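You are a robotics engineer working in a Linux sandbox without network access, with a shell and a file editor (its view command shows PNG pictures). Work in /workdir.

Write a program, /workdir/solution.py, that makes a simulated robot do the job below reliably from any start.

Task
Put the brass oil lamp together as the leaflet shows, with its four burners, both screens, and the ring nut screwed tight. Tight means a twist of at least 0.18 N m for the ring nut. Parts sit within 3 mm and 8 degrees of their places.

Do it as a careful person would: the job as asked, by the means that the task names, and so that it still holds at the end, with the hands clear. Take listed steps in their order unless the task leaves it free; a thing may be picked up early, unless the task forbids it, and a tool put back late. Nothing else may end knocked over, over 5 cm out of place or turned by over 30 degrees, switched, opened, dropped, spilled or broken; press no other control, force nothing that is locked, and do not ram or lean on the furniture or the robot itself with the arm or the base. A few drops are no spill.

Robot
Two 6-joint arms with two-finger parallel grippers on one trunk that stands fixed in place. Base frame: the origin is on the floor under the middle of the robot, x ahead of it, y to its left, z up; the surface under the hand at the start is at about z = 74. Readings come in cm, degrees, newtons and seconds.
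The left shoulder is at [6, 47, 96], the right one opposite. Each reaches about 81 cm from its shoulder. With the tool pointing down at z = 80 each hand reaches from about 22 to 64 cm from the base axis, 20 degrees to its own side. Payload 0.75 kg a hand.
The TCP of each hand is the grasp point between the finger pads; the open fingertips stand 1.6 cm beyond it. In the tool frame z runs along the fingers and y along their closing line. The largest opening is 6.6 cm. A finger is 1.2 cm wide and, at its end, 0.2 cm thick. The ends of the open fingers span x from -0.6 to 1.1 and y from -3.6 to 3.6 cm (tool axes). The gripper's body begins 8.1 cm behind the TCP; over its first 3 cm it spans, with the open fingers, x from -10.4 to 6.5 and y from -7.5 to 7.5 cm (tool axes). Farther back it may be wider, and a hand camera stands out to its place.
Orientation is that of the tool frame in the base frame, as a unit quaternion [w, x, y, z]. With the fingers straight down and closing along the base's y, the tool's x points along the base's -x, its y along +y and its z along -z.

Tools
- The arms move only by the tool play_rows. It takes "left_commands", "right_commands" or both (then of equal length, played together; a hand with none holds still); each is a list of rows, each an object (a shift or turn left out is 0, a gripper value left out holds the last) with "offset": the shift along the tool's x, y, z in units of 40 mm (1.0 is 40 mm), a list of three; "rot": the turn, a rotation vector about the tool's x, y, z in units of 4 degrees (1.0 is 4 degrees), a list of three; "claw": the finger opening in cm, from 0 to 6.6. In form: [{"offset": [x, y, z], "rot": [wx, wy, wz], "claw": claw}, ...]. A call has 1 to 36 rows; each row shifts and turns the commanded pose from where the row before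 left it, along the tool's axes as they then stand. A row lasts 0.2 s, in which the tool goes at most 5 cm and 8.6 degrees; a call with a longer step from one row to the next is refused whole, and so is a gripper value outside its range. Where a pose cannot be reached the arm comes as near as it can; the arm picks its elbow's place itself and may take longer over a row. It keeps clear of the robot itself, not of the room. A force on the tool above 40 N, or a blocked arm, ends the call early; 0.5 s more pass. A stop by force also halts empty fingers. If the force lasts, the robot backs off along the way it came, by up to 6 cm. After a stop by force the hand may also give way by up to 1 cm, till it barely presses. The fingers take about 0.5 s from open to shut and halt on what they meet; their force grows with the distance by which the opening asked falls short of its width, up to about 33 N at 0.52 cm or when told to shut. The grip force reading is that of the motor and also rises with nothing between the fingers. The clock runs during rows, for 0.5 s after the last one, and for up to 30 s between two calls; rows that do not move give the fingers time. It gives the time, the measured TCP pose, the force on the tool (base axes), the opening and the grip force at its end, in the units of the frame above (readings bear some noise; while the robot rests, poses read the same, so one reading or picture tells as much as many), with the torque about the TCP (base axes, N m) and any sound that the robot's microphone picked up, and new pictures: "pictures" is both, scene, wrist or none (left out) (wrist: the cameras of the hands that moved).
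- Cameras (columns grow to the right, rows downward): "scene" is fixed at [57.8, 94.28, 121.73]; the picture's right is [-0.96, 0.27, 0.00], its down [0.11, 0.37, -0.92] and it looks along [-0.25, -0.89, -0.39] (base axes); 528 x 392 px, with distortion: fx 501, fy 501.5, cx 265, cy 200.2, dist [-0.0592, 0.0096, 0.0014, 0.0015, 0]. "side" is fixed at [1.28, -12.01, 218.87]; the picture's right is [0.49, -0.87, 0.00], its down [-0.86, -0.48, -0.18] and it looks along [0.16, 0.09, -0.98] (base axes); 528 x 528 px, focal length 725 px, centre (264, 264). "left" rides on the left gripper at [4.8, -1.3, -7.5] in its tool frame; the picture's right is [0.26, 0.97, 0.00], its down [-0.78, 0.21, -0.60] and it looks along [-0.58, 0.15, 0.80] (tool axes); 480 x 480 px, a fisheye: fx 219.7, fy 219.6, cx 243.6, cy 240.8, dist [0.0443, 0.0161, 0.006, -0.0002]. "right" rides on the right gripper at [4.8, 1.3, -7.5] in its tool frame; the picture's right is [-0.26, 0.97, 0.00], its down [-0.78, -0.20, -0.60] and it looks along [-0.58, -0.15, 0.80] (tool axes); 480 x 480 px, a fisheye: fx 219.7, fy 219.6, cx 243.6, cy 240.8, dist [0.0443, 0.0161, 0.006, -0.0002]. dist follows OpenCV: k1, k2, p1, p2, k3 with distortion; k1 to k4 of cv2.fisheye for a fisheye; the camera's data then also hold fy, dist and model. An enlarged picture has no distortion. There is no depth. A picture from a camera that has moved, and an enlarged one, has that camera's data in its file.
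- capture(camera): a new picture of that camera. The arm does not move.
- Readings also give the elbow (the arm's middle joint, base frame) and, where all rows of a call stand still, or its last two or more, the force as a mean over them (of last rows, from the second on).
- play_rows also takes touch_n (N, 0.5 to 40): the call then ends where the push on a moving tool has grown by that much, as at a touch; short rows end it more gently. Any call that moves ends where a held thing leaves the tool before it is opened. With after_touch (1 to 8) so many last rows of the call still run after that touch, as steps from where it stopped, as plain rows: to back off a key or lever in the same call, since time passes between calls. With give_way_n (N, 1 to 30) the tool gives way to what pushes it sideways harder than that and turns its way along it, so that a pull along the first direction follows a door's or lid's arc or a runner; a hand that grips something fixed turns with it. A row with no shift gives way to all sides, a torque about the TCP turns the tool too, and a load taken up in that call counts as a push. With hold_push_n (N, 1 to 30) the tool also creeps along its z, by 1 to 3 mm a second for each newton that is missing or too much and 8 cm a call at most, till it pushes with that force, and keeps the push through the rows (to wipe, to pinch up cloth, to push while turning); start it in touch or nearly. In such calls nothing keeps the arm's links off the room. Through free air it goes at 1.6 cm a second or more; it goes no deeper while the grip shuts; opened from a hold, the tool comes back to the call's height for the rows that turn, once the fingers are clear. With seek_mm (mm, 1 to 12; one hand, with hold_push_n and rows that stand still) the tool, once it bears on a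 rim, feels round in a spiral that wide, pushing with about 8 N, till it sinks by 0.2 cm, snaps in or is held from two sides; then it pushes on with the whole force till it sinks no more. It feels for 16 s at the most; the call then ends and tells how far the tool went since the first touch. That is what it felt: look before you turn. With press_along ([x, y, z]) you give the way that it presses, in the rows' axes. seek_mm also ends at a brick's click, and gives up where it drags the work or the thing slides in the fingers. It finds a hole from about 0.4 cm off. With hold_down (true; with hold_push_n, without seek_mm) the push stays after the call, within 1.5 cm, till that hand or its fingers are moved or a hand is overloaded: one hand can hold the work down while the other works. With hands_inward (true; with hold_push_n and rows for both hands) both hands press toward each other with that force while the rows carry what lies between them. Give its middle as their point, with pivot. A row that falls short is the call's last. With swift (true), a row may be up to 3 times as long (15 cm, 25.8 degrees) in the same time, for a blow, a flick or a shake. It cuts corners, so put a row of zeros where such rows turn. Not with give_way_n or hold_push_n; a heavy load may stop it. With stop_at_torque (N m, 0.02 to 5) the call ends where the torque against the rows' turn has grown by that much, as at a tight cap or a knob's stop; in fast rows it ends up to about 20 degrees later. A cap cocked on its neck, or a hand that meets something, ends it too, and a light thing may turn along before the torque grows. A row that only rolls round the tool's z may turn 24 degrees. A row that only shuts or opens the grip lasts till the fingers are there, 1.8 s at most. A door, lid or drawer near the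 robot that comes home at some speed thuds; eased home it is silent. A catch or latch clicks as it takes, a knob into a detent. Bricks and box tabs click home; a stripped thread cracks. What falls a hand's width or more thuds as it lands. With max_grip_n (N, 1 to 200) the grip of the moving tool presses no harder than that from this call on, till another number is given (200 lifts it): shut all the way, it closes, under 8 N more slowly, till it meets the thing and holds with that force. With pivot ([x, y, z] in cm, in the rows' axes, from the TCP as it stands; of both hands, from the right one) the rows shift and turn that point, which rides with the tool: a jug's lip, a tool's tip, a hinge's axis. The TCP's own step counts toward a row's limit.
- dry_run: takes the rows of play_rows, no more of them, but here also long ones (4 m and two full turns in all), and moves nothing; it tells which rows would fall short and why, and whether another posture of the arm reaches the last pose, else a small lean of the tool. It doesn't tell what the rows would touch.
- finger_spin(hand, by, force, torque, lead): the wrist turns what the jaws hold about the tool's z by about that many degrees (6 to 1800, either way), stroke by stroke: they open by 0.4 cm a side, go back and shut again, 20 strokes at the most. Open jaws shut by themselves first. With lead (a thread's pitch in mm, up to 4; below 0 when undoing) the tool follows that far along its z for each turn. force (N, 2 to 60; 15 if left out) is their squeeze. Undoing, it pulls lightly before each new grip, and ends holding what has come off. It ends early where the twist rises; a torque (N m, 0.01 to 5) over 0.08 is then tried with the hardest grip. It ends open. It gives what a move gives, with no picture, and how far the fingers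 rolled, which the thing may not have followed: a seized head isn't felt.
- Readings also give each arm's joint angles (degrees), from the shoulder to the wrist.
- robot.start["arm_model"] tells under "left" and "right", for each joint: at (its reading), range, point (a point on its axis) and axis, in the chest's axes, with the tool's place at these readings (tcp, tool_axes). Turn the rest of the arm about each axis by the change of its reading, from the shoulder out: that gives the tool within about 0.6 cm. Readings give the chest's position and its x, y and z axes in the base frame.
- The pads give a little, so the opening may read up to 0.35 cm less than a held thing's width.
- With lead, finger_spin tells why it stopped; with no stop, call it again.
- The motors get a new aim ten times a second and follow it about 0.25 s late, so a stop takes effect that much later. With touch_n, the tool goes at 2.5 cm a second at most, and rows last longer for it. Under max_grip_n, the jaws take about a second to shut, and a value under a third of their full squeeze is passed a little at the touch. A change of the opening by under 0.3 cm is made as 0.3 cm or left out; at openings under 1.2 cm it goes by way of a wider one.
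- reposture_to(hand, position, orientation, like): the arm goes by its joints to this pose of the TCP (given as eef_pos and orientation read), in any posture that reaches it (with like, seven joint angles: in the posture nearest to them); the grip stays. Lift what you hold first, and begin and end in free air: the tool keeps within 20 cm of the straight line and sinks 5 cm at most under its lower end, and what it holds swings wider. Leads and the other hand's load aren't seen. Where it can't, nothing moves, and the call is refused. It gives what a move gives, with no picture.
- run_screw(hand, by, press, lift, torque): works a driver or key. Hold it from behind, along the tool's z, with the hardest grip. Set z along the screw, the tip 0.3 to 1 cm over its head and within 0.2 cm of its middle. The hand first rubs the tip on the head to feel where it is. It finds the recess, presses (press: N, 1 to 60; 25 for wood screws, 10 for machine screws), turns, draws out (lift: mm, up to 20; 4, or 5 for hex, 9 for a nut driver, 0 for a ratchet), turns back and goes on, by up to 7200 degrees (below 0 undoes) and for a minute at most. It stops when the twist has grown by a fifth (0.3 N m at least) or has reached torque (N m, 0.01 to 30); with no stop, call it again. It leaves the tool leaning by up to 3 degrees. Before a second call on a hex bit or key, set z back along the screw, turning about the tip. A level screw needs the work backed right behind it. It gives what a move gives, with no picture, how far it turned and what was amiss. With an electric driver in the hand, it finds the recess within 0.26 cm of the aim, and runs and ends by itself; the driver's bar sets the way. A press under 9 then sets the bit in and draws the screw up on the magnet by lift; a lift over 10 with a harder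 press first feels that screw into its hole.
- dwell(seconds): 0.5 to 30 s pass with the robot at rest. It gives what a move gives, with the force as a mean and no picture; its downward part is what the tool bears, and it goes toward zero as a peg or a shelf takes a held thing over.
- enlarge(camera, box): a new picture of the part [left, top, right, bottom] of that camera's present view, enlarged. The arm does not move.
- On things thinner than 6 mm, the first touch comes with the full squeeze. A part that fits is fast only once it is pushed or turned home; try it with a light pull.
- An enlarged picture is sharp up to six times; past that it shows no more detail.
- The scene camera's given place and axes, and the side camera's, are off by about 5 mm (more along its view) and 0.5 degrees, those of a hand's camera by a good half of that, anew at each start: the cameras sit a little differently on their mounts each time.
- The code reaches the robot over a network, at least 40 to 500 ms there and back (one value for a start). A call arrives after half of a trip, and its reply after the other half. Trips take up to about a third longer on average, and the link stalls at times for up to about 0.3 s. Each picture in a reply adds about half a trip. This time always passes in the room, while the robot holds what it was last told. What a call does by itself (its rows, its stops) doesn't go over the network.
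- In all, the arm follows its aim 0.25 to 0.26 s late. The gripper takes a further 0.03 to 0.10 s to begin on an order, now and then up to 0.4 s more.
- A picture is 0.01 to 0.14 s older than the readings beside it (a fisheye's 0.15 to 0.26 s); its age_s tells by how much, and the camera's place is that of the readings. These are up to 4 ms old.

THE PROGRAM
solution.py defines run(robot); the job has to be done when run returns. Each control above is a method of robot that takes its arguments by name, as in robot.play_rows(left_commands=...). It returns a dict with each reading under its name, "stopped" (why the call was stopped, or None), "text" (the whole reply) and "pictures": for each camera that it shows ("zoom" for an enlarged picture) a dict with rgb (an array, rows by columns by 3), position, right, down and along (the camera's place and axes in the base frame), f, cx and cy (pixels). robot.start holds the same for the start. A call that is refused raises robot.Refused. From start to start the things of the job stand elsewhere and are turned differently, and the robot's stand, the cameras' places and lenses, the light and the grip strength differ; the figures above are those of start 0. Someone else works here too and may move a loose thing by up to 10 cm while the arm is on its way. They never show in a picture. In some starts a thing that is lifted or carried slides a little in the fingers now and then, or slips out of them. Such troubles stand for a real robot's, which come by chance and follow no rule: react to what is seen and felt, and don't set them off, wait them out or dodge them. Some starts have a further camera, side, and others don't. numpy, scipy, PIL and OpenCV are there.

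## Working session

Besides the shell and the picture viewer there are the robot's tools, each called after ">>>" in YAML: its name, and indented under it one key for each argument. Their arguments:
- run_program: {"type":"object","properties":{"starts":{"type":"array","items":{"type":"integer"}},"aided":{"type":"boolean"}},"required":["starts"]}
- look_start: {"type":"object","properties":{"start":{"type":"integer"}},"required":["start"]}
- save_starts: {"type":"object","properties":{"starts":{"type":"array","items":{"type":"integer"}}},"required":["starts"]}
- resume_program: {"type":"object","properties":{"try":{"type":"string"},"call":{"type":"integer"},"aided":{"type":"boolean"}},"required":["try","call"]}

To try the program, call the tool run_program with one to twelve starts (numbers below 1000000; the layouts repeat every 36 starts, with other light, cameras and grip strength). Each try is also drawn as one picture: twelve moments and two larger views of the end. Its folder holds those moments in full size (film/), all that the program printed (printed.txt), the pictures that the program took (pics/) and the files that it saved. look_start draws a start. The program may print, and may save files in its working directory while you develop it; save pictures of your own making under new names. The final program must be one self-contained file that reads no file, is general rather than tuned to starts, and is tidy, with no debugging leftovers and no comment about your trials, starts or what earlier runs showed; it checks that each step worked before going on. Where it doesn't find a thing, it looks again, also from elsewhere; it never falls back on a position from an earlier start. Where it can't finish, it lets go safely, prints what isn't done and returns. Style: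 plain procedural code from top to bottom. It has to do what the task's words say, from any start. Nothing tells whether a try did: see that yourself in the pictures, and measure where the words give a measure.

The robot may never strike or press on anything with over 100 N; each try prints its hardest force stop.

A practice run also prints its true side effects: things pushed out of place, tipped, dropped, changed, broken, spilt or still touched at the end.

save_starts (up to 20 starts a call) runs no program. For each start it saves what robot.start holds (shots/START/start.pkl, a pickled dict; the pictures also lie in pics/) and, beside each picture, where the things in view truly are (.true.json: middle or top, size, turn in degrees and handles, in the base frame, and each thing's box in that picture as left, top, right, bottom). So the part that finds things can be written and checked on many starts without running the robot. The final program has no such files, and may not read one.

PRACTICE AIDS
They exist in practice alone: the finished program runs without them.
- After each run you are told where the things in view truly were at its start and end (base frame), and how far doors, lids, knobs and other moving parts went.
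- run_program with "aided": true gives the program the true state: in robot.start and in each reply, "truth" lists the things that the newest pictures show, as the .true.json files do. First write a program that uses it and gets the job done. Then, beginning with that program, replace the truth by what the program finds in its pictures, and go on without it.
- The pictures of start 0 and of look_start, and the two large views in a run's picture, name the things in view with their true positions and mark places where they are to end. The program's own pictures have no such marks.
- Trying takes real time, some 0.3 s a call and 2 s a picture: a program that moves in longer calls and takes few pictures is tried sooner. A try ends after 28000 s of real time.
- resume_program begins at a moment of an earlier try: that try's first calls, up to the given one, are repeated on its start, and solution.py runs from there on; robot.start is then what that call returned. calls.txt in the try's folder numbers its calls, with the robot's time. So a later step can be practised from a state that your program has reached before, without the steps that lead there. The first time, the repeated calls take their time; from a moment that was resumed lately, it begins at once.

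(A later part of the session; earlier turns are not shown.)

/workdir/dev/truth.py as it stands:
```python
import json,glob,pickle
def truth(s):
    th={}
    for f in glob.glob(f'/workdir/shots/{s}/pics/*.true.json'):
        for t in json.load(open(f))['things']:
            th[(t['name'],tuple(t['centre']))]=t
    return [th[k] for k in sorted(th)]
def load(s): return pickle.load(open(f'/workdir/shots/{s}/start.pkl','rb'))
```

```bash
cd /workdir; cat src/d_motion.py src/e_survey.py
```

```text
# ---------------------------------------------------------------- room to move in

STAND_FRONT, STAND_TOP = 16.0, 84.0   # the slab that carries the arms


def joints_for(hand, tool):
    """The readings at which the tool truly has this pose, or None if the arm can't take it."""
    q = solve_joints(hand, tool @ inverse(NODES[hand]["pose"]))
    if q is None:
        return None
    q = q - ARMS[hand]["offsets"]
    return q if (q > LOWEST).all() and (q < HIGHEST).all() else None


def tool_at(hand, q):
    return forward(hand, q + ARMS[hand]["offsets"]) @ NODES[hand]["pose"]


def strain(q):
    """How near a posture is to the ends of the joints' ranges."""
    margins = np.degrees(np.minimum(q - LOWEST, HIGHEST - q))
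    return float((np.maximum(0, 1 - margins / (20, 8, 25, 70, 20, 25)) ** 2).sum())


def hand_corners(width):
    return np.concatenate([s.reshape(-1, 3) for s in fingers(width, FINGER) + [block(*b) for b in HAND_BOXES]])


def arm_points(hand):
    arm = ARMS[hand]
    joints, _, tool = arm_frames(hand, arm["joints"] + arm["offsets"])
    bones = np.linspace(joints[2], joints[4], 10)
    around = np.concatenate([bones + 3.5 * sign * axis for axis in np.eye(3) for sign in (-1, 1)])
    body = mesh(*fingers(arm["width"], FINGER), *[block(*box) for box in HAND_BOXES])["cloud"]
    return np.r_[around, apply(tool, body), apply(tool, hand_corners(arm["width"]))]


def cloud_of(name, pose=None):
    return apply(pose_of(name) if pose is None else pose, SHAPES[kind(name)]["cloud"])


def obstacles(hand=None, without=()):
    """Points on all that stands on the table and, for a hand that is named, on the other arm."""
    clouds = [cloud_of(name)[::1 if SHAPES[kind(name)]["radius"] > 5 else 4] for name in things()
              if name not in without and (hand is None or NODES[name]["parent"] != hand)]
    return np.concatenate(clouds + [arm_points(OTHER[hand]) if hand else np.zeros((0, 3))])


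def box_distance(points, low, high):
    return np.linalg.norm(np.maximum(np.maximum(low - points, points - high), 0), axis=-1)


def hand_distance(tool, width, points):
    """The least distance from points to a hand."""
    local = apply(inverse(tool), points)
    local = local[(np.abs(local - (-2, 0, -11)) < (13, 12, 17)).all(1)]
    if not len(local):
        return 4.0
    local[:, 1] = np.abs(local[:, 1])
    sections = np.array(FINGER[:-1])
    x0, x1, y0, y1 = (np.interp(local[:, 2], sections[:, 4], sections[:, k]) for k in range(4))
    to_finger = box_distance(local, np.c_[x0, y0 + width / 2, 0 * x0 - 8.1], np.c_[x1, y1 + width / 2, 0 * x0 + 1.6])
    boxes = np.array(HAND_BOXES)[:, None]
    return float(min(4, to_finger.min(), box_distance(local, boxes[..., ::2], boxes[..., 1::2]).min()))


def clearance(hand, q, width, points, load=None):
    """The least distance of an arm, and of a load (shape, pose in the tool), from points, table and stand."""
    joints, _, tool = arm_frames(hand, q + ARMS[hand]["offsets"])
    corners = apply(tool, hand_corners(width))
    share = np.clip((points - joints[2]) @ (joints[4] - joints[2]) / FOREARM ** 2, 0, 1)[:, None]
    gaps = [hand_distance(tool, width, points), corners[:, 2].min() - TABLE + 0.8,
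            np.linalg.norm(points - joints[2] - share * (joints[4] - joints[2]), axis=1).min() - 4]
    if load is not None:
        vertices = load[0]["vertices"]
        gaps.append(box_distance(apply(inverse(tool @ load[1]), points), vertices.min(0), vertices.max(0)).min())
        corners = np.r_[corners, apply(tool @ load[1], vertices)]
        gaps.append(corners[:, 2].min() - TABLE + 0.8)
    return float(min(*gaps, np.maximum(corners[:, 0] - STAND_FRONT, corners[:, 2] - STAND_TOP).min() - 1))


def load_of(hand):
    name = held(hand)
    return None if name is None else (SHAPES[kind(name)], NODES[name]["pose"])


def lifted(hand, q, height):
    """The posture with the wrist higher, and drawn in toward the shoulder where it must be."""
    tool = raised(forward(hand, q), height)
    wrist = tool[:3, 3] - tool[:3, 2] * WRIST_TO_TCP - SHOULDER[hand]
    limit = max(56.0, length(wrist - (0, 0, height)))
    tool[:2, 3] -= unit(wrist[:2]) * max(0, length(wrist[:2]) - np.sqrt(max(limit ** 2 - wrist[2] ** 2, 1)))
    result = solve_joints(hand, tool)
    if result[4] < LOWEST[4] or np.abs(result - q)[3:].max() > 1.0:
        result[3:] = q[3:]
    return np.clip(result, np.minimum(LOWEST, q), np.maximum(HIGHEST, q))


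def route(hand, goal):
    """Postures that lead to the goal over all that is in the way, as low as will do."""
    start, width, load, points = ARMS[hand]["joints"], ARMS[hand]["width"], load_of(hand), obstacles(hand)
    ends = [min(2.5, clearance(hand, q, width, points, load)) for q in (start, goal)]
    best, best_gap = None, -np.inf
    for level in (0, 84, 88, 92, 97, 102, 107, 112, 118):
        up, down = ([lifted(hand, q, h) for h in np.linspace(0, max(0, level - forward(hand, q)[2, 3]), 6)]
                    for q in (start, goal))
        across = list(np.linspace(up[-1], down[-1], 3 + int(np.abs(up[-1] - down[-1]).max() / 0.06)))
        path = up + across[1:-1] + down[::-1]
        spots = np.array([forward(hand, q)[:3, 3] for q in path])
        gap = min(clearance(hand, q, width, points, load)
                  - min(2.5, *(0.8 * end - 0.1 + 0.2 * length(spot - at) for end, at in zip(ends, spots[[0, -1]])))
                  for q, spot in zip(path, spots))
        if gap > best_gap:
            best, best_gap = path, gap
        if gap >= 0:
            break
    if best_gap < -1.5:
        raise Trouble("there is no free way for the %s arm" % hand)
    return best


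# ---------------------------------------------------------------- moving

FRICTION = np.radians([0.05, 0.7, 0.35, 0.05, 0.05, 0.05])   # how far each joint trails its command, at a guess


def send(robot, hand, aims, claw=None, **options):
    """Command a list of tool poses, one a row."""
    arm, rows, reply = ARMS[hand], [], None
    for aim in aims:
        start, way = arm["command"], difference(aim, arm["command"])
        parts = int(max(length(way[:3]) / 4.8, np.degrees(length(way[3:])) / 8.2)) + 1
        for part in range(1, parts + 1):
            target = nudged(start, way * part / parts)
            change = difference(inverse(arm["command"]) @ target, np.eye(4))
            rows.append({"offset": (change[:3] / 4).tolist(), "rot": (np.degrees(change[3:]) / 4).tolist(),
                         **({} if claw is None else {"claw": float(claw)})})
            arm["command"] = target
    for first in range(0, len(rows), 36):
        reply = note(robot.play_rows(**{hand + "_commands": rows[first:first + 36]}, **options))
        if reply["stopped"]:
            arm.update(command=read_tool(reply, hand), sense=np.zeros(6))
            break
    return reply


def follow(robot, hand, path, speed, claw=None, free=True, **options):
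    """Go through postures at a speed in cm a second, leading each joint by what its friction holds back."""
    arm = ARMS[hand]
    path = np.array([arm["joints"], *path])
    ways = np.array([difference(forward(hand, b), forward(hand, a)) for a, b in zip(path, path[1:])])
    turns = np.maximum(np.linalg.norm(ways[:, 3:], axis=1), np.abs(np.diff(path, axis=0)).max(1) * 0.7)
    marks = np.r_[0, np.cumsum(np.maximum(np.linalg.norm(ways[:, :3], axis=1) * 5 / speed, turns / 0.11) + 1e-9)]
    count = int(marks[-1] + min(2, marks[-1]) + 1)
    pace = np.cumsum(np.minimum(3, np.minimum(np.arange(1, count + 1), np.arange(count, 0, -1))))
    aims, before = [], path[0]
    for q in np.array([np.interp(pace / pace[-1] * marks[-1], marks, column) for column in path.T]).T:
        arm["sense"] = np.clip(arm["sense"] + (q - before) / 0.0008, -1, 1)
        aims.append(forward(hand, q + arm["lag"].mean(0) + arm["sense"] * (arm["lag"][1] - arm["lag"][0]) / 2))
        before = q
    reply = send(robot, hand, aims + aims[-1:], claw, **options)
    if free and not reply["stopped"]:
        missed = np.clip(path[-1] - arm["joints"], -0.015, 0.015) * (0.7, 0.9, 0.8, 0.5, 0.5, 0.5)
        arm["lag"] += missed * np.array([(3 - 2 * arm["sense"]) / 5, (3 + 2 * arm["sense"]) / 5])
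    return reply


def must(reply):
    if reply["stopped"]:
        raise Trouble("the arm was stopped: %s" % reply["stopped"])
    return reply


def reach(hand, tool):
    q = joints_for(hand, tool)
    if q is None:
        raise Trouble("a pose is beyond the %s arm" % hand)
    return q


def travel(robot, hand, q, claw=None):
    must(follow(robot, hand, route(hand, q), 11 if held(hand) else 16, claw))


def slide(robot, hand, tool, speed=5, claw=None, **options):
    """Move the tool along a straight line."""
    start = pose_of(hand)
    way = difference(tool, start)
    count = int(length(way[:3]) + length(way[3:]) * 10) + 1
    path = [joints_for(hand, nudged(start, way * k / count)) for k in range(1, count)]
    return follow(robot, hand, [q for q in path if q is not None] + [reach(hand, tool)], speed, claw, **options)


def settle(robot, hand, tool, within=0.08, point=(0, 0, 1)):
    """Correct the tool's pose till a point of it is within a distance of where it should be."""
    for _ in range(5):
        now = pose_of(hand)
        if length(apply(tool, point) - apply(now, point)) < within and length(difference(tool, now)[3:]) < 0.016:
            break
        must(slide(robot, hand, tool))


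def jaws(robot, hand, width, **options):
    return send(robot, hand, [ARMS[hand]["command"]], width, **options)


def station(hand, x, y, z, azimuth, tilt):
    """The posture for a pose given as for the left hand, mirrored for the right."""
    side = 1 if hand == "left" else -1
    return reach(hand, frame((x, side * y, z), pointing(side * azimuth, tilt)))


def park(robot, hand):
    home = station(hand, 30, 42, 106, 0, 10)
    if np.abs(home - ARMS[hand]["joints"]).max() > 0.1:
        travel(robot, hand, home, None if held(hand) else OPEN)


# ---------------------------------------------------------------- finding the parts

COUNTS = {"foot": 1, "dish": 1, "font": 1, "bracket": 1, "stem": 1, "nut": 1, "spacer": 1, "lid": 1,
          "burner": 4, "screen": 2}
LEANS = {"stem": (0, 82), "spacer": (0, 90), "nut": (0, 101), "burner": (0, 90)}   # degrees, as a part can rest
SYMMETRY = {"font": 90, "bracket": 180, "nut": 180, "screen": 180}                 # all others are round
STATIONS = [(30, 42, 106, 0, 10), (36, 13, 106, -10, 15), (50, 33, 107, -105, 25), (44, 26, 108, 35, 10),
            (31, 22, 105, -60, 0), (52, 45, 105, -40, 15)]
LOST = set()   # things that are not where they were last seen
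VIEWS = []     # wide pictures, each with the readings it was taken at


def missing(kinds=COUNTS):
    return [k for k in kinds if sum(kind(name) == k and name not in LOST for name in things()) < COUNTS[k]]


def resting(part, lean, yaw, place):
    """The pose of a part that rests on the table, or a screen in its holder, with its bulk over a place."""
    axes = rot_z(np.radians(yaw)) @ rot_x(np.radians(lean))
    height = TABLE + 0.6 * (part == "screen" and lean == 0) - (SHAPES[part]["vertices"] @ axes[2]).min()
    return frame((*(place[:2] - (axes @ SHAPES[part]["cloud"].mean(0))[:2]), height), axes)


def on_table(name, pose, shift):
    """Believe a thing to rest at a pose, give or take a shift."""
    upright = pose[2, 2] > 0.9
    lean = 2 if kind(name) == "screen" else 0.1 if upright else 4
    spin = 0.1 if upright and kind(name) not in SYMMETRY else min(10, 15 * shift)
    put(name, None, pose, spread(shift, shift, 0.02 if upright else 0.08, lean, lean, spin))


def ground_point(picture, place, height):
    camera = pose_of("camera " + picture["hand"])
    ray = camera[:3, :3] @ rays(picture, place)[0]
    return camera[:3, 3] + ray * (height - camera[2, 3]) / min(ray[2], -0.05)


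def identify(picture, direction, colour, kinds):
    """Try the missing kinds of part on a patch of colour, and take the one that fits."""
    view, centre = inverse(pose_of("camera " + picture["hand"])), pixels(picture, direction)[0]
    depth = length(apply(view, ground_point(picture, centre, TABLE + 2)))
    signs, guesses = evidence(picture, colour, in_view(picture, LOST), depth - 10), []
    for part in kinds:
        shape = SHAPES[part]
        for lean in LEANS.get(part, (0,)):
            tried = []
            for yaw in range(0, 360 if lean else SYMMETRY.get(part, 1), 20 if lean else 10):
                height, place = apply(resting(part, lean, yaw, np.zeros(2)), shape["cloud"].mean(0))[2], centre
                for limit in (70, 20):
                    pose = resting(part, lean, yaw, ground_point(picture, place, height))
                    shift, score = best_shift(picture, signs, shape, view @ pose, limit)
                    place = place + shift
                    if score < 0.3:
                        break
                tried.append((score, part, resting(part, lean, yaw, ground_point(picture, place, height))))
            guesses.append(max(tried, key=lambda guess: guess[0]))
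    best = (0, None, None, None)
    for score, part, pose in sorted(guesses, key=lambda guess: -guess[0])[:3]:
        if score > 0.5:
            on_table(part + " guess", pose, 0.4)
            result = fit(picture, part + " guess")
            del NODES[part + " guess"]
            if sound(result) and result["edges"] + score > max(1.2, best[0]):
                best = (result["edges"] + score, part, pose, result)
    _, part, pose, result = best
    if part is None:
        return
    names = [part] if COUNTS[part] == 1 else ["%s %d" % (part, i + 1) for i in range(COUNTS[part])]
    name = min((n for n in names if n in LOST or n not in NODES),
               key=lambda n: length(pose_of(n)[:3, 3] - pose[:3, 3]) if n in NODES else 12)
    on_table(name, pose, 6)
    result["sensitivity"] = relation(name, picture["hand"])
    believe(result)
    LOST.discard(name)


def discover(robot, hand, wide):
    """Take a closer look at each patch of a part's colour that no known thing explains."""
    for colour, mask in (("brass", "brass"), ("copper", "copper"), ("screen", "green")):
        kinds = [part for part in COUNTS if COLOURS.get(part, "brass") == colour]
        _, labels, stats, centres = cv2.connectedComponentsWithStats(
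            cv2.morphologyEx((wide[mask] > 0.5).astype(np.uint8), cv2.MORPH_CLOSE, np.ones((3, 3), np.uint8)))
        for label in 1 + np.argsort(-stats[1:, 4]):
            patch = (labels == label).astype(np.uint8)
            ring = cv2.dilate(patch, np.ones((9, 9), np.uint8)) > patch
            for _ in range(3):
                free = patch.copy()
                if not missing(kinds) or free.sum() < 15 or (wide["table"] + wide["wood"])[ring].mean() < 0.3:
                    break
                for shape, pose, material in in_view(wide, LOST):
                    if material != "wood":
                        free[cv2.dilate(silhouette(wide, shape, pose), np.ones((5, 5), np.uint8)) > 0] = 0
                places = np.argwhere(free)[:, ::-1]
                if len(places) < max(15, patch.sum() / 20):
                    break
                centre, known = np.median(places, axis=0), len(things()) - len(LOST)
                point = ground_point(wide, centre, TABLE + 1.5)
                if point[0] < STAND_FRONT or length(point - pose_of("camera " + hand)[:3, 3]) > 62:
                    break
                edge = [ground_point(wide, place, TABLE + 1.5) for place in places[::1 + len(places) // 60]]
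                picture = close_picture(robot, hand, edge, 2.0)
                if picture is not None:
                    identify(picture, rays(wide, centre)[0], colour, missing(kinds))
                if len(things()) - len(LOST) == known:
                    break


def loose_things():
    return [name for name in things() if kind(name) in COUNTS and NODES[name]["parent"] is None]


def scan(robot, hand, limit=6):
    """From where the hand is, look at known things, which calibrates the arm, and then for missing ones."""
    wide, eye = wide_picture(robot, hand), pose_of("camera " + hand)[:3, 3]
    VIEWS.append((wide, ARMS[hand]["joints"]))
    near = [name for name in loose_things() if name not in LOST and length(pose_of(name)[:3, 3] - eye) < 58]
    near = [name for name in near if showing(hand, name) > 0.75]
    for name in sorted(near, key=lambda name: -SHAPES[kind(name)]["radius"])[:limit]:
        if look(robot, hand, name) is False:
            LOST.add(name)
    discover(robot, hand, wide)


def seen_as(points, layer):
    """How much points in the room have a colour in each wide picture; NaN where it doesn't show them."""
    values = []
    for wide, joints in VIEWS:
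        hand = wide["hand"]
        seen = apply(inverse(forward(hand, joints + ARMS[hand]["offsets"]) @ NODES["camera " + hand]["pose"]), points)
        u, v = np.clip(pixels(wide, seen), 0, np.array(wide["rgb"].shape[1::-1]) - 1).round().astype(int).T
        values.append(np.where((unit(seen)[:, 2] > 0.5) & (wide["dark"][v, u] < 0.5), wide[layer][v, u], np.nan))
    return np.array(values)


def best_pose(poses, within, around, layer):
    """Of some poses, the one at which points within a thing have its colour and points around it have not."""
    points = np.r_[within, around]
    signs = np.r_[np.ones(len(within)), -np.ones(len(around))]
    values = seen_as(np.concatenate([apply(pose, points) for pose in poses]), layer) - 0.35
    return poses[(np.nansum(values, 0).reshape(len(poses), -1) @ signs).argmax()]


def find_furniture():
    """The leaflet and the holder are only kept clear of, so the wide pictures place them well enough."""
    board = np.array([(0.68 * z, y, z) for z in (1, 3, 8, 16, 24) for y in np.linspace(-20, 20, 9)])
    beside = np.array([(x, y, 0) for x in (-1, -3) for y in np.linspace(-20, 20, 9)]
                      + [(0.68 * z, y, z) for z in (2, 6, 10, 14, 18) for y in (-23, 23)])
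    pose = frame((62, 0, TABLE))
    for size in (3, 0.6):
        steps = np.arange(-6, 7) * size
        pose = best_pose([nudged(pose, spread(x, 2 * y, 0, 0, 0, 2.5 * a)) for x in steps for y in steps for a in steps],
                         board, beside, "paper")
    put("leaflet", None, pose, np.zeros(6))
    top = np.array([(x, y, 1.7) for x in np.linspace(-5, 5, 4) for y in np.linspace(-8.5, 8.5, 6)])
    beside = np.array([(x, y, 0) for x in (-7, 7) for y in np.linspace(-8, 8, 5)]
                      + [(x, y, 0) for x in np.linspace(-5, 5, 4) for y in (-10.5, 10.5)])
    screens = [pose_of(name) for name in things() if kind(name) == "screen"]
    pose = frame((*np.mean(screens, 0)[:2, 3], TABLE))
    pose = best_pose([pose @ turned(a) @ frame((0, -5.7, 0)) for a in range(0, 360, 2)], top, beside, "wood")
    put("holder", None, pose, np.zeros(6))


def search(robot, kinds=COUNTS, least=0):
    """Look from one station after another till nothing of these kinds is missing."""
    for number, numbers in enumerate(STATIONS):
        for hand in HANDS:
            if number >= least and not missing(kinds):
                return
            if not held(hand):
                park(robot, OTHER[hand])
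                travel(robot, hand, station(hand, *numbers), OPEN)
                scan(robot, hand)
    if missing(kinds):
        raise Trouble("not found: " + ", ".join(missing(kinds)))


def survey(robot):
    for hand in HANDS:
        tool = pose_of(hand)
        must(follow(robot, hand, [lifted(hand, ARMS[hand]["joints"], h) for h in
                                  np.linspace(0, max(0, 106 - tool[2, 3]), 6)], 16))
        park(robot, hand)
        for width in (2.0, OPEN):
            jaws(robot, hand, width)
            tips = mesh(*fingers(ARMS[hand]["width"], [(-1.41, 1.6, 0.36, 1.78, -2.0)] + FINGER[-2:]))
            result = fit(close_picture(robot, hand, pose_of(hand)[:3, 3], 5), hand, tips)
            if sound(result):
                believe(result)
    search(robot, least=3)
    find_furniture()
```

```bash
cd /workdir; cat src/z_debug.py src/x_survey.py; cat dev/lib.py dev/g1.py; ls runs/009_start7 runs/009_start7/pics | head -120
```

```text
# ======================================================== development aids (not part of the final program)
import time as _time, pickle as _pickle, traceback as _tb
np.set_printoptions(precision=2, suppress=True, linewidth=200)
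_D = {"n": 0, "log": open("log.txt", "w", buffering=1), "t": 0.0, "truth": {}, "pics": 0, "cpu": _time.process_time(), "fits": []}
def log(*a):
    print("%6.1f" % _D["t"], *a, file=_D["log"])
_note = note
def note(reply):
    _D["t"] = reply["t"]; _D["reply"] = reply
    if reply.get("stopped"): log("STOPPED", reply["stopped"], "|", reply["text"][:600])
    for w in ("thud", "click", "crack", "sound", "heard"):
        for l in reply["text"].split("\n"):
            if w in l.lower(): log("SOUND", l[:200])
    return _note(reply)
_KEY = {"lamp foot": "foot", "baluster stem": "stem", "drip dish": "dish", "oil font": "font", "copper lid": "lid", "screen bracket": "bracket",
        "ball spacer": "spacer", "ring nut": "nut", "wick burner": "burner", "green screen": "screen", "burner holder": "holder", "leaflet": "leaflet"}
def _truth(name, truth):
    c = apply(pose_of(name), SHAPES[kind(name)]["middle"])
    ts = [t for t in truth or [] if _KEY.get(t["name"]) == kind(name)]
    if not ts: return ""
    t = min(ts, key=lambda t: length(np.array(t["centre"]) - c))
    return "true %s yaw %s tilt %s err %s" % (t["centre"], t["yaw"], t["tilt"], c - t["centre"])
class _Spy:
    def __init__(self, robot): self.r = robot; self.start = robot.start; self.Refused = robot.Refused
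    def __getattr__(self, k):
        def call(**kw):
            r = getattr(self.r, k)(**kw); _D["calls"] = _D.get("calls", 0) + 1
            if k in ("capture", "enlarge"):
                _D["pics"] += 1; _D["truth"] = r.get("truth")
                for p in r["pictures"].values(): p["id"] = _D["pics"]; p["truth"] = r.get("truth")
            return r
        return call
_fit = fit
def fit(picture, name, shape=None):
    r = _fit(picture, name, shape); _D["n"] += 1
    im = picture["rgb"][..., ::-1].copy()
    if r is not None:
        for u in r["places"]: cv2.circle(im, tuple(np.round(u * 16).astype(int).tolist()), 12, (255, 0, 255) if sound(r) else (255, 255, 0), -1, cv2.LINE_AA, 4)
        r["name"] = name; r["truth"] = picture.get("truth")
    txt = "none" if r is None else "e%.2f f%.2f s%.1f n%d%s" % (r["edges"], r["filled"], r["surprise"], len(r["places"]), "" if sound(r) else " BAD")
    cv2.putText(im, txt, (4, 470), 0, .55, (0, 255, 255), 1)
    cv2.imwrite("f%03d_%s.jpg" % (_D["n"], name.replace(" ", "")), im, [1, 88])
    log("  fit f%03d pic %d %s %s: %s" % (_D["n"], picture.get("id", 0), picture["hand"], name, txt))
    if _D.get("keep") and r is not None and sound(r) and shape is None:
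        _D["fits"].append((name, {k: picture[k] for k in ("id", "f", "cx", "cy", "hand")}, inverse(pose_of("camera " + picture["hand"])) @ pose_of(name), r["information"], r["pull"], ARMS[picture["hand"]]["joints"].copy()))
    return r
_believe = believe
def believe(r):
    n = r.get("name", ""); n = n if n in NODES and kind(n) in SHAPES else None
    a = pose_of(n) if n else None
    _believe(r)
    if n: d = difference(pose_of(n), a); log("     -> %s at %s moved %s %s" % (n, pose_of(n)[:3, 3], d[:3], np.degrees(d[3:])), _truth(n, r["truth"]))
def report(truth=None):
    for h in HANDS:
        sd = np.sqrt(np.diag(COVARIANCE))
        log(h, "offsets", np.degrees(ARMS[h]["offsets"]), "sd", np.degrees(sd[NODES["joints " + h]["index"]]), "mount", NODES["camera " + h]["pose"][:3, 3], sd[NODES["camera " + h]["index"]][:3], "lag", np.degrees(ARMS[h]["lag"]).round(2).tolist())
    for n in things():
        M = pose_of(n); log(n, M[:3, 3], "yaw %.1f tilt %.1f" % (np.degrees(np.arctan2(M[1, 0], M[0, 0])), np.degrees(np.arccos(min(1, M[2, 2])))), "LOST" * (n in LOST), _truth(n, truth))
def all_truth(robot):
    return [t for c in ("side", "scene") if c in robot.start["pictures"] for t in robot.capture(camera=c).get("truth") or []]
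def save_state(tag):
    _pickle.dump((NODES, {h: {k: v for k, v in a.items()} for h, a in ARMS.items()}, COVARIANCE, LOST, _D.get("calls", 0)), open("state_%s.pkl" % tag, "wb"))
    log("STATE", tag, "call", _D.get("calls", 0))
def _traced(fn):
    def wrapped(*a, **k):
        log(">", fn.__name__, *[x for x in a if isinstance(x, (str, int, float))])
        try: return fn(*a, **k)
        except Trouble as e: log("<", fn.__name__, "TROUBLE", e); raise
    return wrapped
for _n in ("scan", "pick", "place", "fetch", "screw", "relocate", "watch", "insert", "let_go", "search", "refind", "stand_up"):
    if _n in globals(): globals()[_n] = _traced(globals()[_n])
def run(robot):
    robot = _Spy(robot); _D["keep"] = True
    try:
        begin(robot); survey(robot)
    except Exception: print(_tb.format_exc()[-900:])
    tr = all_truth(robot); report(tr); _pickle.dump(_D["fits"], open("fits.pkl", "wb")); save_state("end")
    print("t", _D["t"], "pics", _D["pics"], "cpu", _time.process_time() - _D["cpu"], "missing", missing())
import glob,sys,os
sys.path.insert(0,'/workdir/dev')
exec(''.join(open(f).read() for f in sorted(glob.glob('/workdir/src/[a-h]_*.py'))))
import pickle,json
from truth import truth,load
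np.set_printoptions(precision=2,suppress=True,linewidth=200)
KEY={"lamp foot": "foot", "baluster stem": "stem", "drip dish": "dish", "oil font": "font", "copper lid": "lid", "screen bracket": "bracket",
        "ball spacer": "spacer", "ring nut": "nut", "wick burner": "burner", "green screen": "screen", "burner holder": "holder", "leaflet": "leaflet"}
def true_pose(t):
    k=KEY[t['name']]; R=rot_z(np.radians(t['yaw']+(45 if k=='font' else 90 if k=='leaflet' else 0)))@rot_x(np.radians(t['tilt']))
    M=frame(np.array(t['centre'])-R@SHAPES[k]['middle'],R)
    if t['tilt']==0 and abs(M[2,3]-74)<.15: M[2,3]=74
    return M
from lib import *
from scipy.optimize import least_squares
for run in sys.argv[1:]:
    s=int(run.split('start')[1]); F=pickle.load(open(f'/workdir/runs/{run}/fits.pkl','rb')); st=load(s%36)
    N=pickle.load(open(f'/workdir/runs/{run}/state_end.pkl','rb'))[0]
    T=[(KEY[t['name']],true_pose(t)) for t in truth(s%36)]
    for h in HANDS:
        K=N['camera '+h]['pose']; D=[]
        for name,p,M,H,b,q in F:
            if p['hand']!=h: continue
            x=np.linalg.solve(H+np.diag([.1]*3+[30]*3),b); Mm=nudged(M,x); W=forward(h,q)@K@Mm
            k,Tt=min([t for t in T if t[0]==kind(name)],key=lambda t:length(t[1][:3,3]-W[:3,3]))
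            if length(Tt[:3,3]-W[:3,3])>4: continue
            sym=SYMMETRY.get(k,1); Tt=min([Tt@turned(a) for a in range(0,360,sym)],key=lambda A:length(difference(A,W)[3:]))
            D.append((k,p,Mm,H,q,Tt))
        def res(z):
            o=[]
            for k,p,Mm,H,q,Tt in D:
                C=forward(h,q+np.radians(z[:6]))@nudged(K,spread(*z[6:])); P=inverse(C)@Tt; c=SHAPES[k]['cloud'].mean(0)
                a,b=apply(Mm,c),apply(P,c); d=C[:3,:3]@(unit(a)*length(b)-b); 
                o.append(np.r_[d,length(a)-length(b),np.degrees(C[:3,:3]@difference(Mm,P)[3:]),length(b)])
            return np.array(o)
        r=least_squares(lambda z:np.r_[res(z)[:,:3].ravel()/.08,z[:6]/3,z[6:9]/.1,z[9:]/.3],np.zeros(12),loss='soft_l1'); e=res(r.x)
        print(run,h,r.x,'rms',np.sqrt((e[:,:3]**2).sum(1).mean()).round(3))
        if os.environ.get('V'):
            for (k,p,Mm,H,q,Tt),x in zip(D,e): print('  ',p['id'],'%-8s'%k,int(p['f']),x[:3],'depth %.2f of %.0f'%(x[3],x[7]),x[4:7],'sd',np.sqrt(np.diag(np.linalg.inv(H+np.diag([.1]*3+[30]*3))))*[1,1,1,57,57,57])
runs/009_start7:
calls.txt
f001_left.jpg
f002_left.jpg
f003_right.jpg
f004_right.jpg
f005_dishguess.jpg
f006_footguess.jpg
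f007_burnerguess.jpg
f008_spacerguess.jpg
f009_burnerguess.jpg
f010_burnerguess.jpg
f011_burnerguess.jpg
f012_stemguess.jpg
f013_stemguess.jpg
f014_burnerguess.jpg
f015_burnerguess.jpg
f016_burnerguess.jpg
f017_bracketguess.jpg
f018_spacerguess.jpg
f019_burnerguess.jpg
f020_spacerguess.jpg
f021_spacerguess.jpg
f022_nutguess.jpg
f023_burnerguess.jpg
f024_burnerguess.jpg
f025_burnerguess.jpg
f026_burnerguess.jpg
f027_foot.jpg
f028_dish.jpg
f029_stem.jpg
f030_burner1.jpg
f031_burner2.jpg
f032_fontguess.jpg
f033_nutguess.jpg
f034_burnerguess.jpg
f035_burnerguess.jpg
f036_burnerguess.jpg
f037_burnerguess.jpg
f038_burnerguess.jpg
f039_burnerguess.jpg
f040_lidguess.jpg
f041_screenguess.jpg
f042_screenguess.jpg
f043_foot.jpg
f044_screen1.jpg
f045_screen2.jpg
f046_nut.jpg
f047_stem.jpg
f048_spacer.jpg
f049_nutguess.jpg
f050_burnerguess.jpg
f051_stemguess.jpg
f052_stemguess.jpg
f053_nutguess.jpg
f054_nutguess.jpg
f055_burnerguess.jpg
f056_burnerguess.jpg
f057_screenguess.jpg
f058_screenguess.jpg
f059_foot.jpg
f060_dish.jpg
f061_font.jpg
f062_lid.jpg
f063_burner2.jpg
f064_burner4.jpg
f065_lidguess.jpg
f066_foot.jpg
f067_screen1.jpg
f068_screen2.jpg
f069_nut.jpg
f070_stem.jpg
f071_burner1.jpg
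f072_screenguess.jpg
film
film.png
fits.pkl
log.txt
pics
printed.txt
solution.py
state_end.pkl

runs/009_start7/pics:
000_left.json
000_left.png
000_right.json
000_right.png
000_scene.json
000_scene.png
000_side.json
000_side.png
005_zoom.json
005_zoom.png
007_zoom.json
007_zoom.png
012_zoom.json
012_zoom.png
014_zoom.json
014_zoom.png
016_left.json
016_left.png
017_zoom.json
017_zoom.png
018_zoom.json
018_zoom.png
019_zoom.json
019_zoom.png
021_zoom.json
021_zoom.png
022_zoom.json
022_zoom.png
023_zoom.json
023_zoom.png
026_right.json
026_right.png
027_zoom.json
027_zoom.png
028_zoom.json
028_zoom.png
```

```bash
cd /workdir; cat src/build.sh; ls dev; cat dev/grid.py; cat dev/truth.py; cat runs/009_start7/calls.txt | head -40
```

```text
#!/bin/bash
cd /workdir/src; cat [a-h]_*.py > /workdir/solution.py
if [ -n "$1" ]; then cat z_debug.py $1 >> /workdir/solution.py; fi
python -c "import ast;ast.parse(open('/workdir/solution.py').read())"; wc -l /workdir/solution.py
P1.pkl
camerr.pkl
e1.py
e2.py
e3.py
f1.py
f2.py
f3.py
f4.py
f5.py
f6.py
f7.py
f8.py
fit_bracket.png
fit_burner.png
fit_dish.png
fit_font.png
fit_foot.png
fit_lid.png
fit_nut.png
fit_spacer.png
fit_stem.png
g.png
g1.py
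g2.png
grid.py
kin.py
lay.png
leaf.png
lib.py
m_scene.png
m_side.png
models0.py
mont.py
res1.pkl
truth.py
vis0.py
import sys,cv2,numpy as np
# grid.py out ncols scale files...
out=sys.argv[1]; n=int(sys.argv[2]); sc=float(sys.argv[3])
ims=[]
for f in sys.argv[4:]:
    im=cv2.imread(f); im=cv2.resize(im,None,fx=sc,fy=sc,interpolation=cv2.INTER_AREA if sc<1 else cv2.INTER_CUBIC)
    cv2.putText(im,f.split('/')[-1][:-4],(4,14),0,0.45,(0,255,255),1); ims.append(im)
H=max(i.shape[0] for i in ims); W=max(i.shape[1] for i in ims)
ims=[cv2.copyMakeBorder(i,0,H-i.shape[0],0,W-i.shape[1],0) for i in ims]
while len(ims)%n: ims.append(ims[0]*0)
cv2.imwrite(out,np.vstack([np.hstack(ims[i:i+n]) for i in range(0,len(ims),n)]))
import json,glob,pickle
def truth(s):
    th={}
    for f in glob.glob(f'/workdir/shots/{s}/pics/*.true.json'):
        for t in json.load(open(f))['things']:
            th[(t['name'],tuple(t['centre']))]=t
    return [th[k] for k in sorted(th)]
def load(s): return pickle.load(open(f'/workdir/shots/{s}/start.pkl','rb'))
1 1.6 s play_rows
2 5.1 s play_rows
3 6.3 s play_rows
4 6.3 s enlarge
5 7.9 s play_rows
6 8.0 s enlarge
7 9.1 s play_rows
8 12.2 s play_rows
9 13.3 s play_rows
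10 13.4 s enlarge
11 14.7 s play_rows
12 14.7 s enlarge
13 15.9 s play_rows
14 15.9 s capture
15 16.1 s enlarge
16 17.1 s enlarge
17 18.4 s enlarge
18 19.6 s enlarge
19 20.8 s enlarge
20 22.1 s enlarge
21 24.4 s play_rows
22 24.5 s capture
23 24.7 s enlarge
24 26.1 s enlarge
25 27.5 s enlarge
26 28.2 s enlarge
27 29.0 s enlarge
28 32.6 s play_rows
29 32.7 s capture
30 32.9 s enlarge
31 33.2 s enlarge
32 33.5 s enlarge
33 33.7 s enlarge
34 33.9 s enlarge
35 34.2 s enlarge
36 35.0 s enlarge
37 35.8 s enlarge
38 36.4 s enlarge
39 36.8 s enlarge
40 37.2 s enlarge
```

View /workdir/start0/pics/000_scene.png

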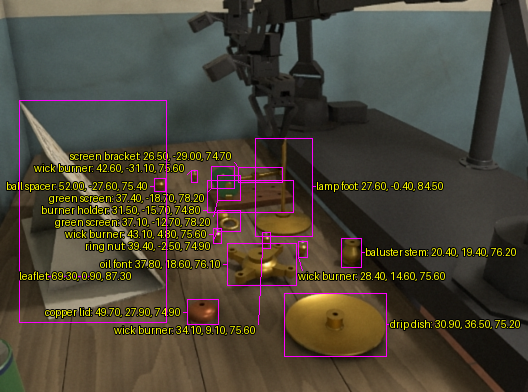

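View /workdir/runs/009_start0/film.png

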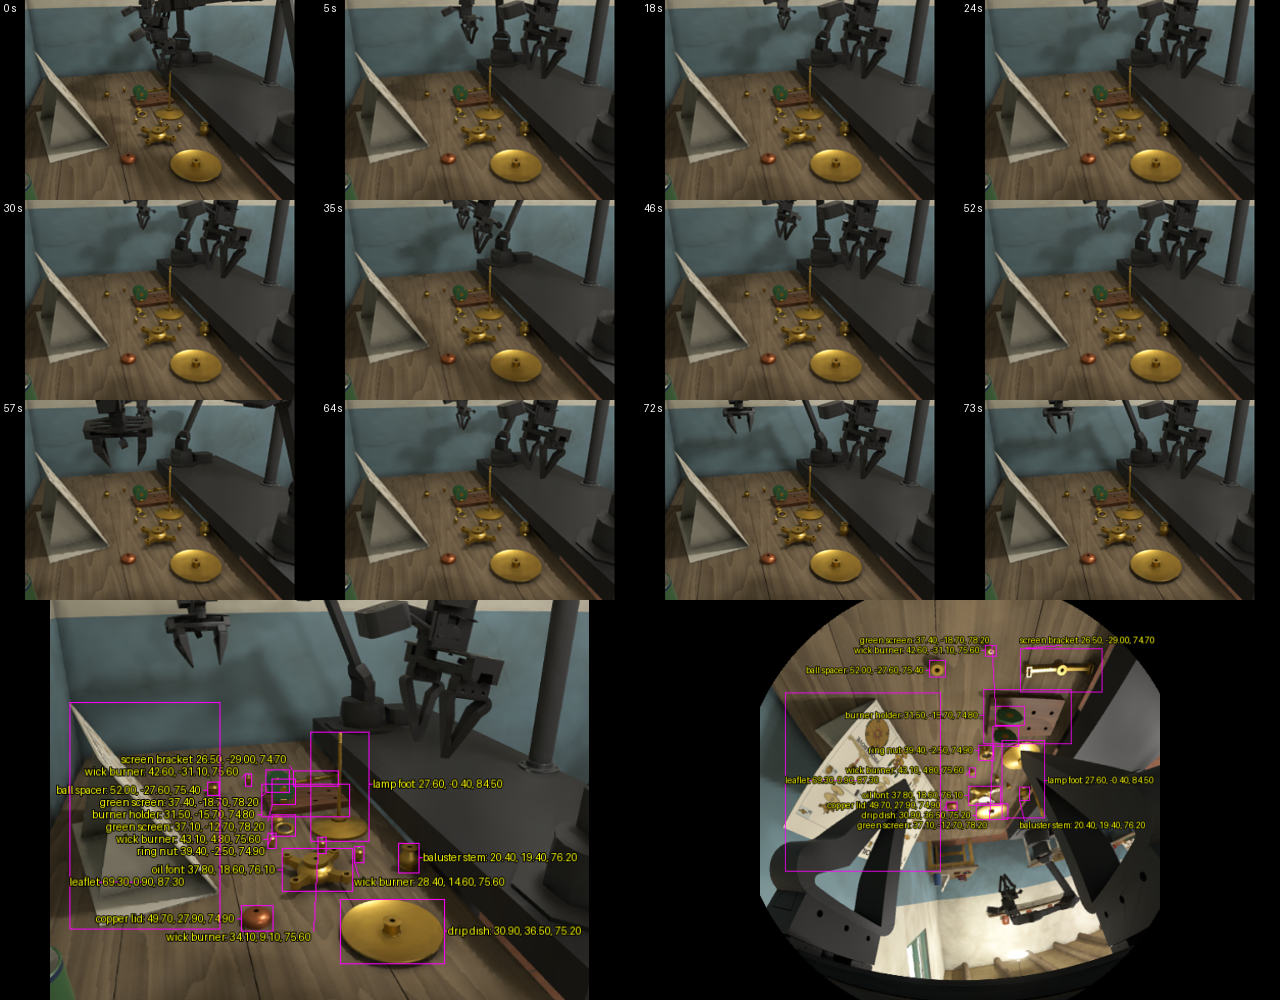

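```bash
cd /workdir; python dev/grid.py dev/g.png 4 0.8 runs/009_start0/f00[1-4]*.jpg runs/009_start7/f00[1-4]*.jpg; python - <<'E'
import json
print(json.load(open('/workdir/runs/009_start7/pics/005_zoom.json')))
E
```

```text
{'position': [23.84, 41.01, 112.39], 'right': [-0.2477, 0.9671, -0.0583], 'down': [0.661, 0.2127, 0.7196], 'along': [0.7083, 0.1397, -0.6919], 'f': 349.7, 'cx': 241.2, 'cy': 265.0, 'age_s': 0.176}
```

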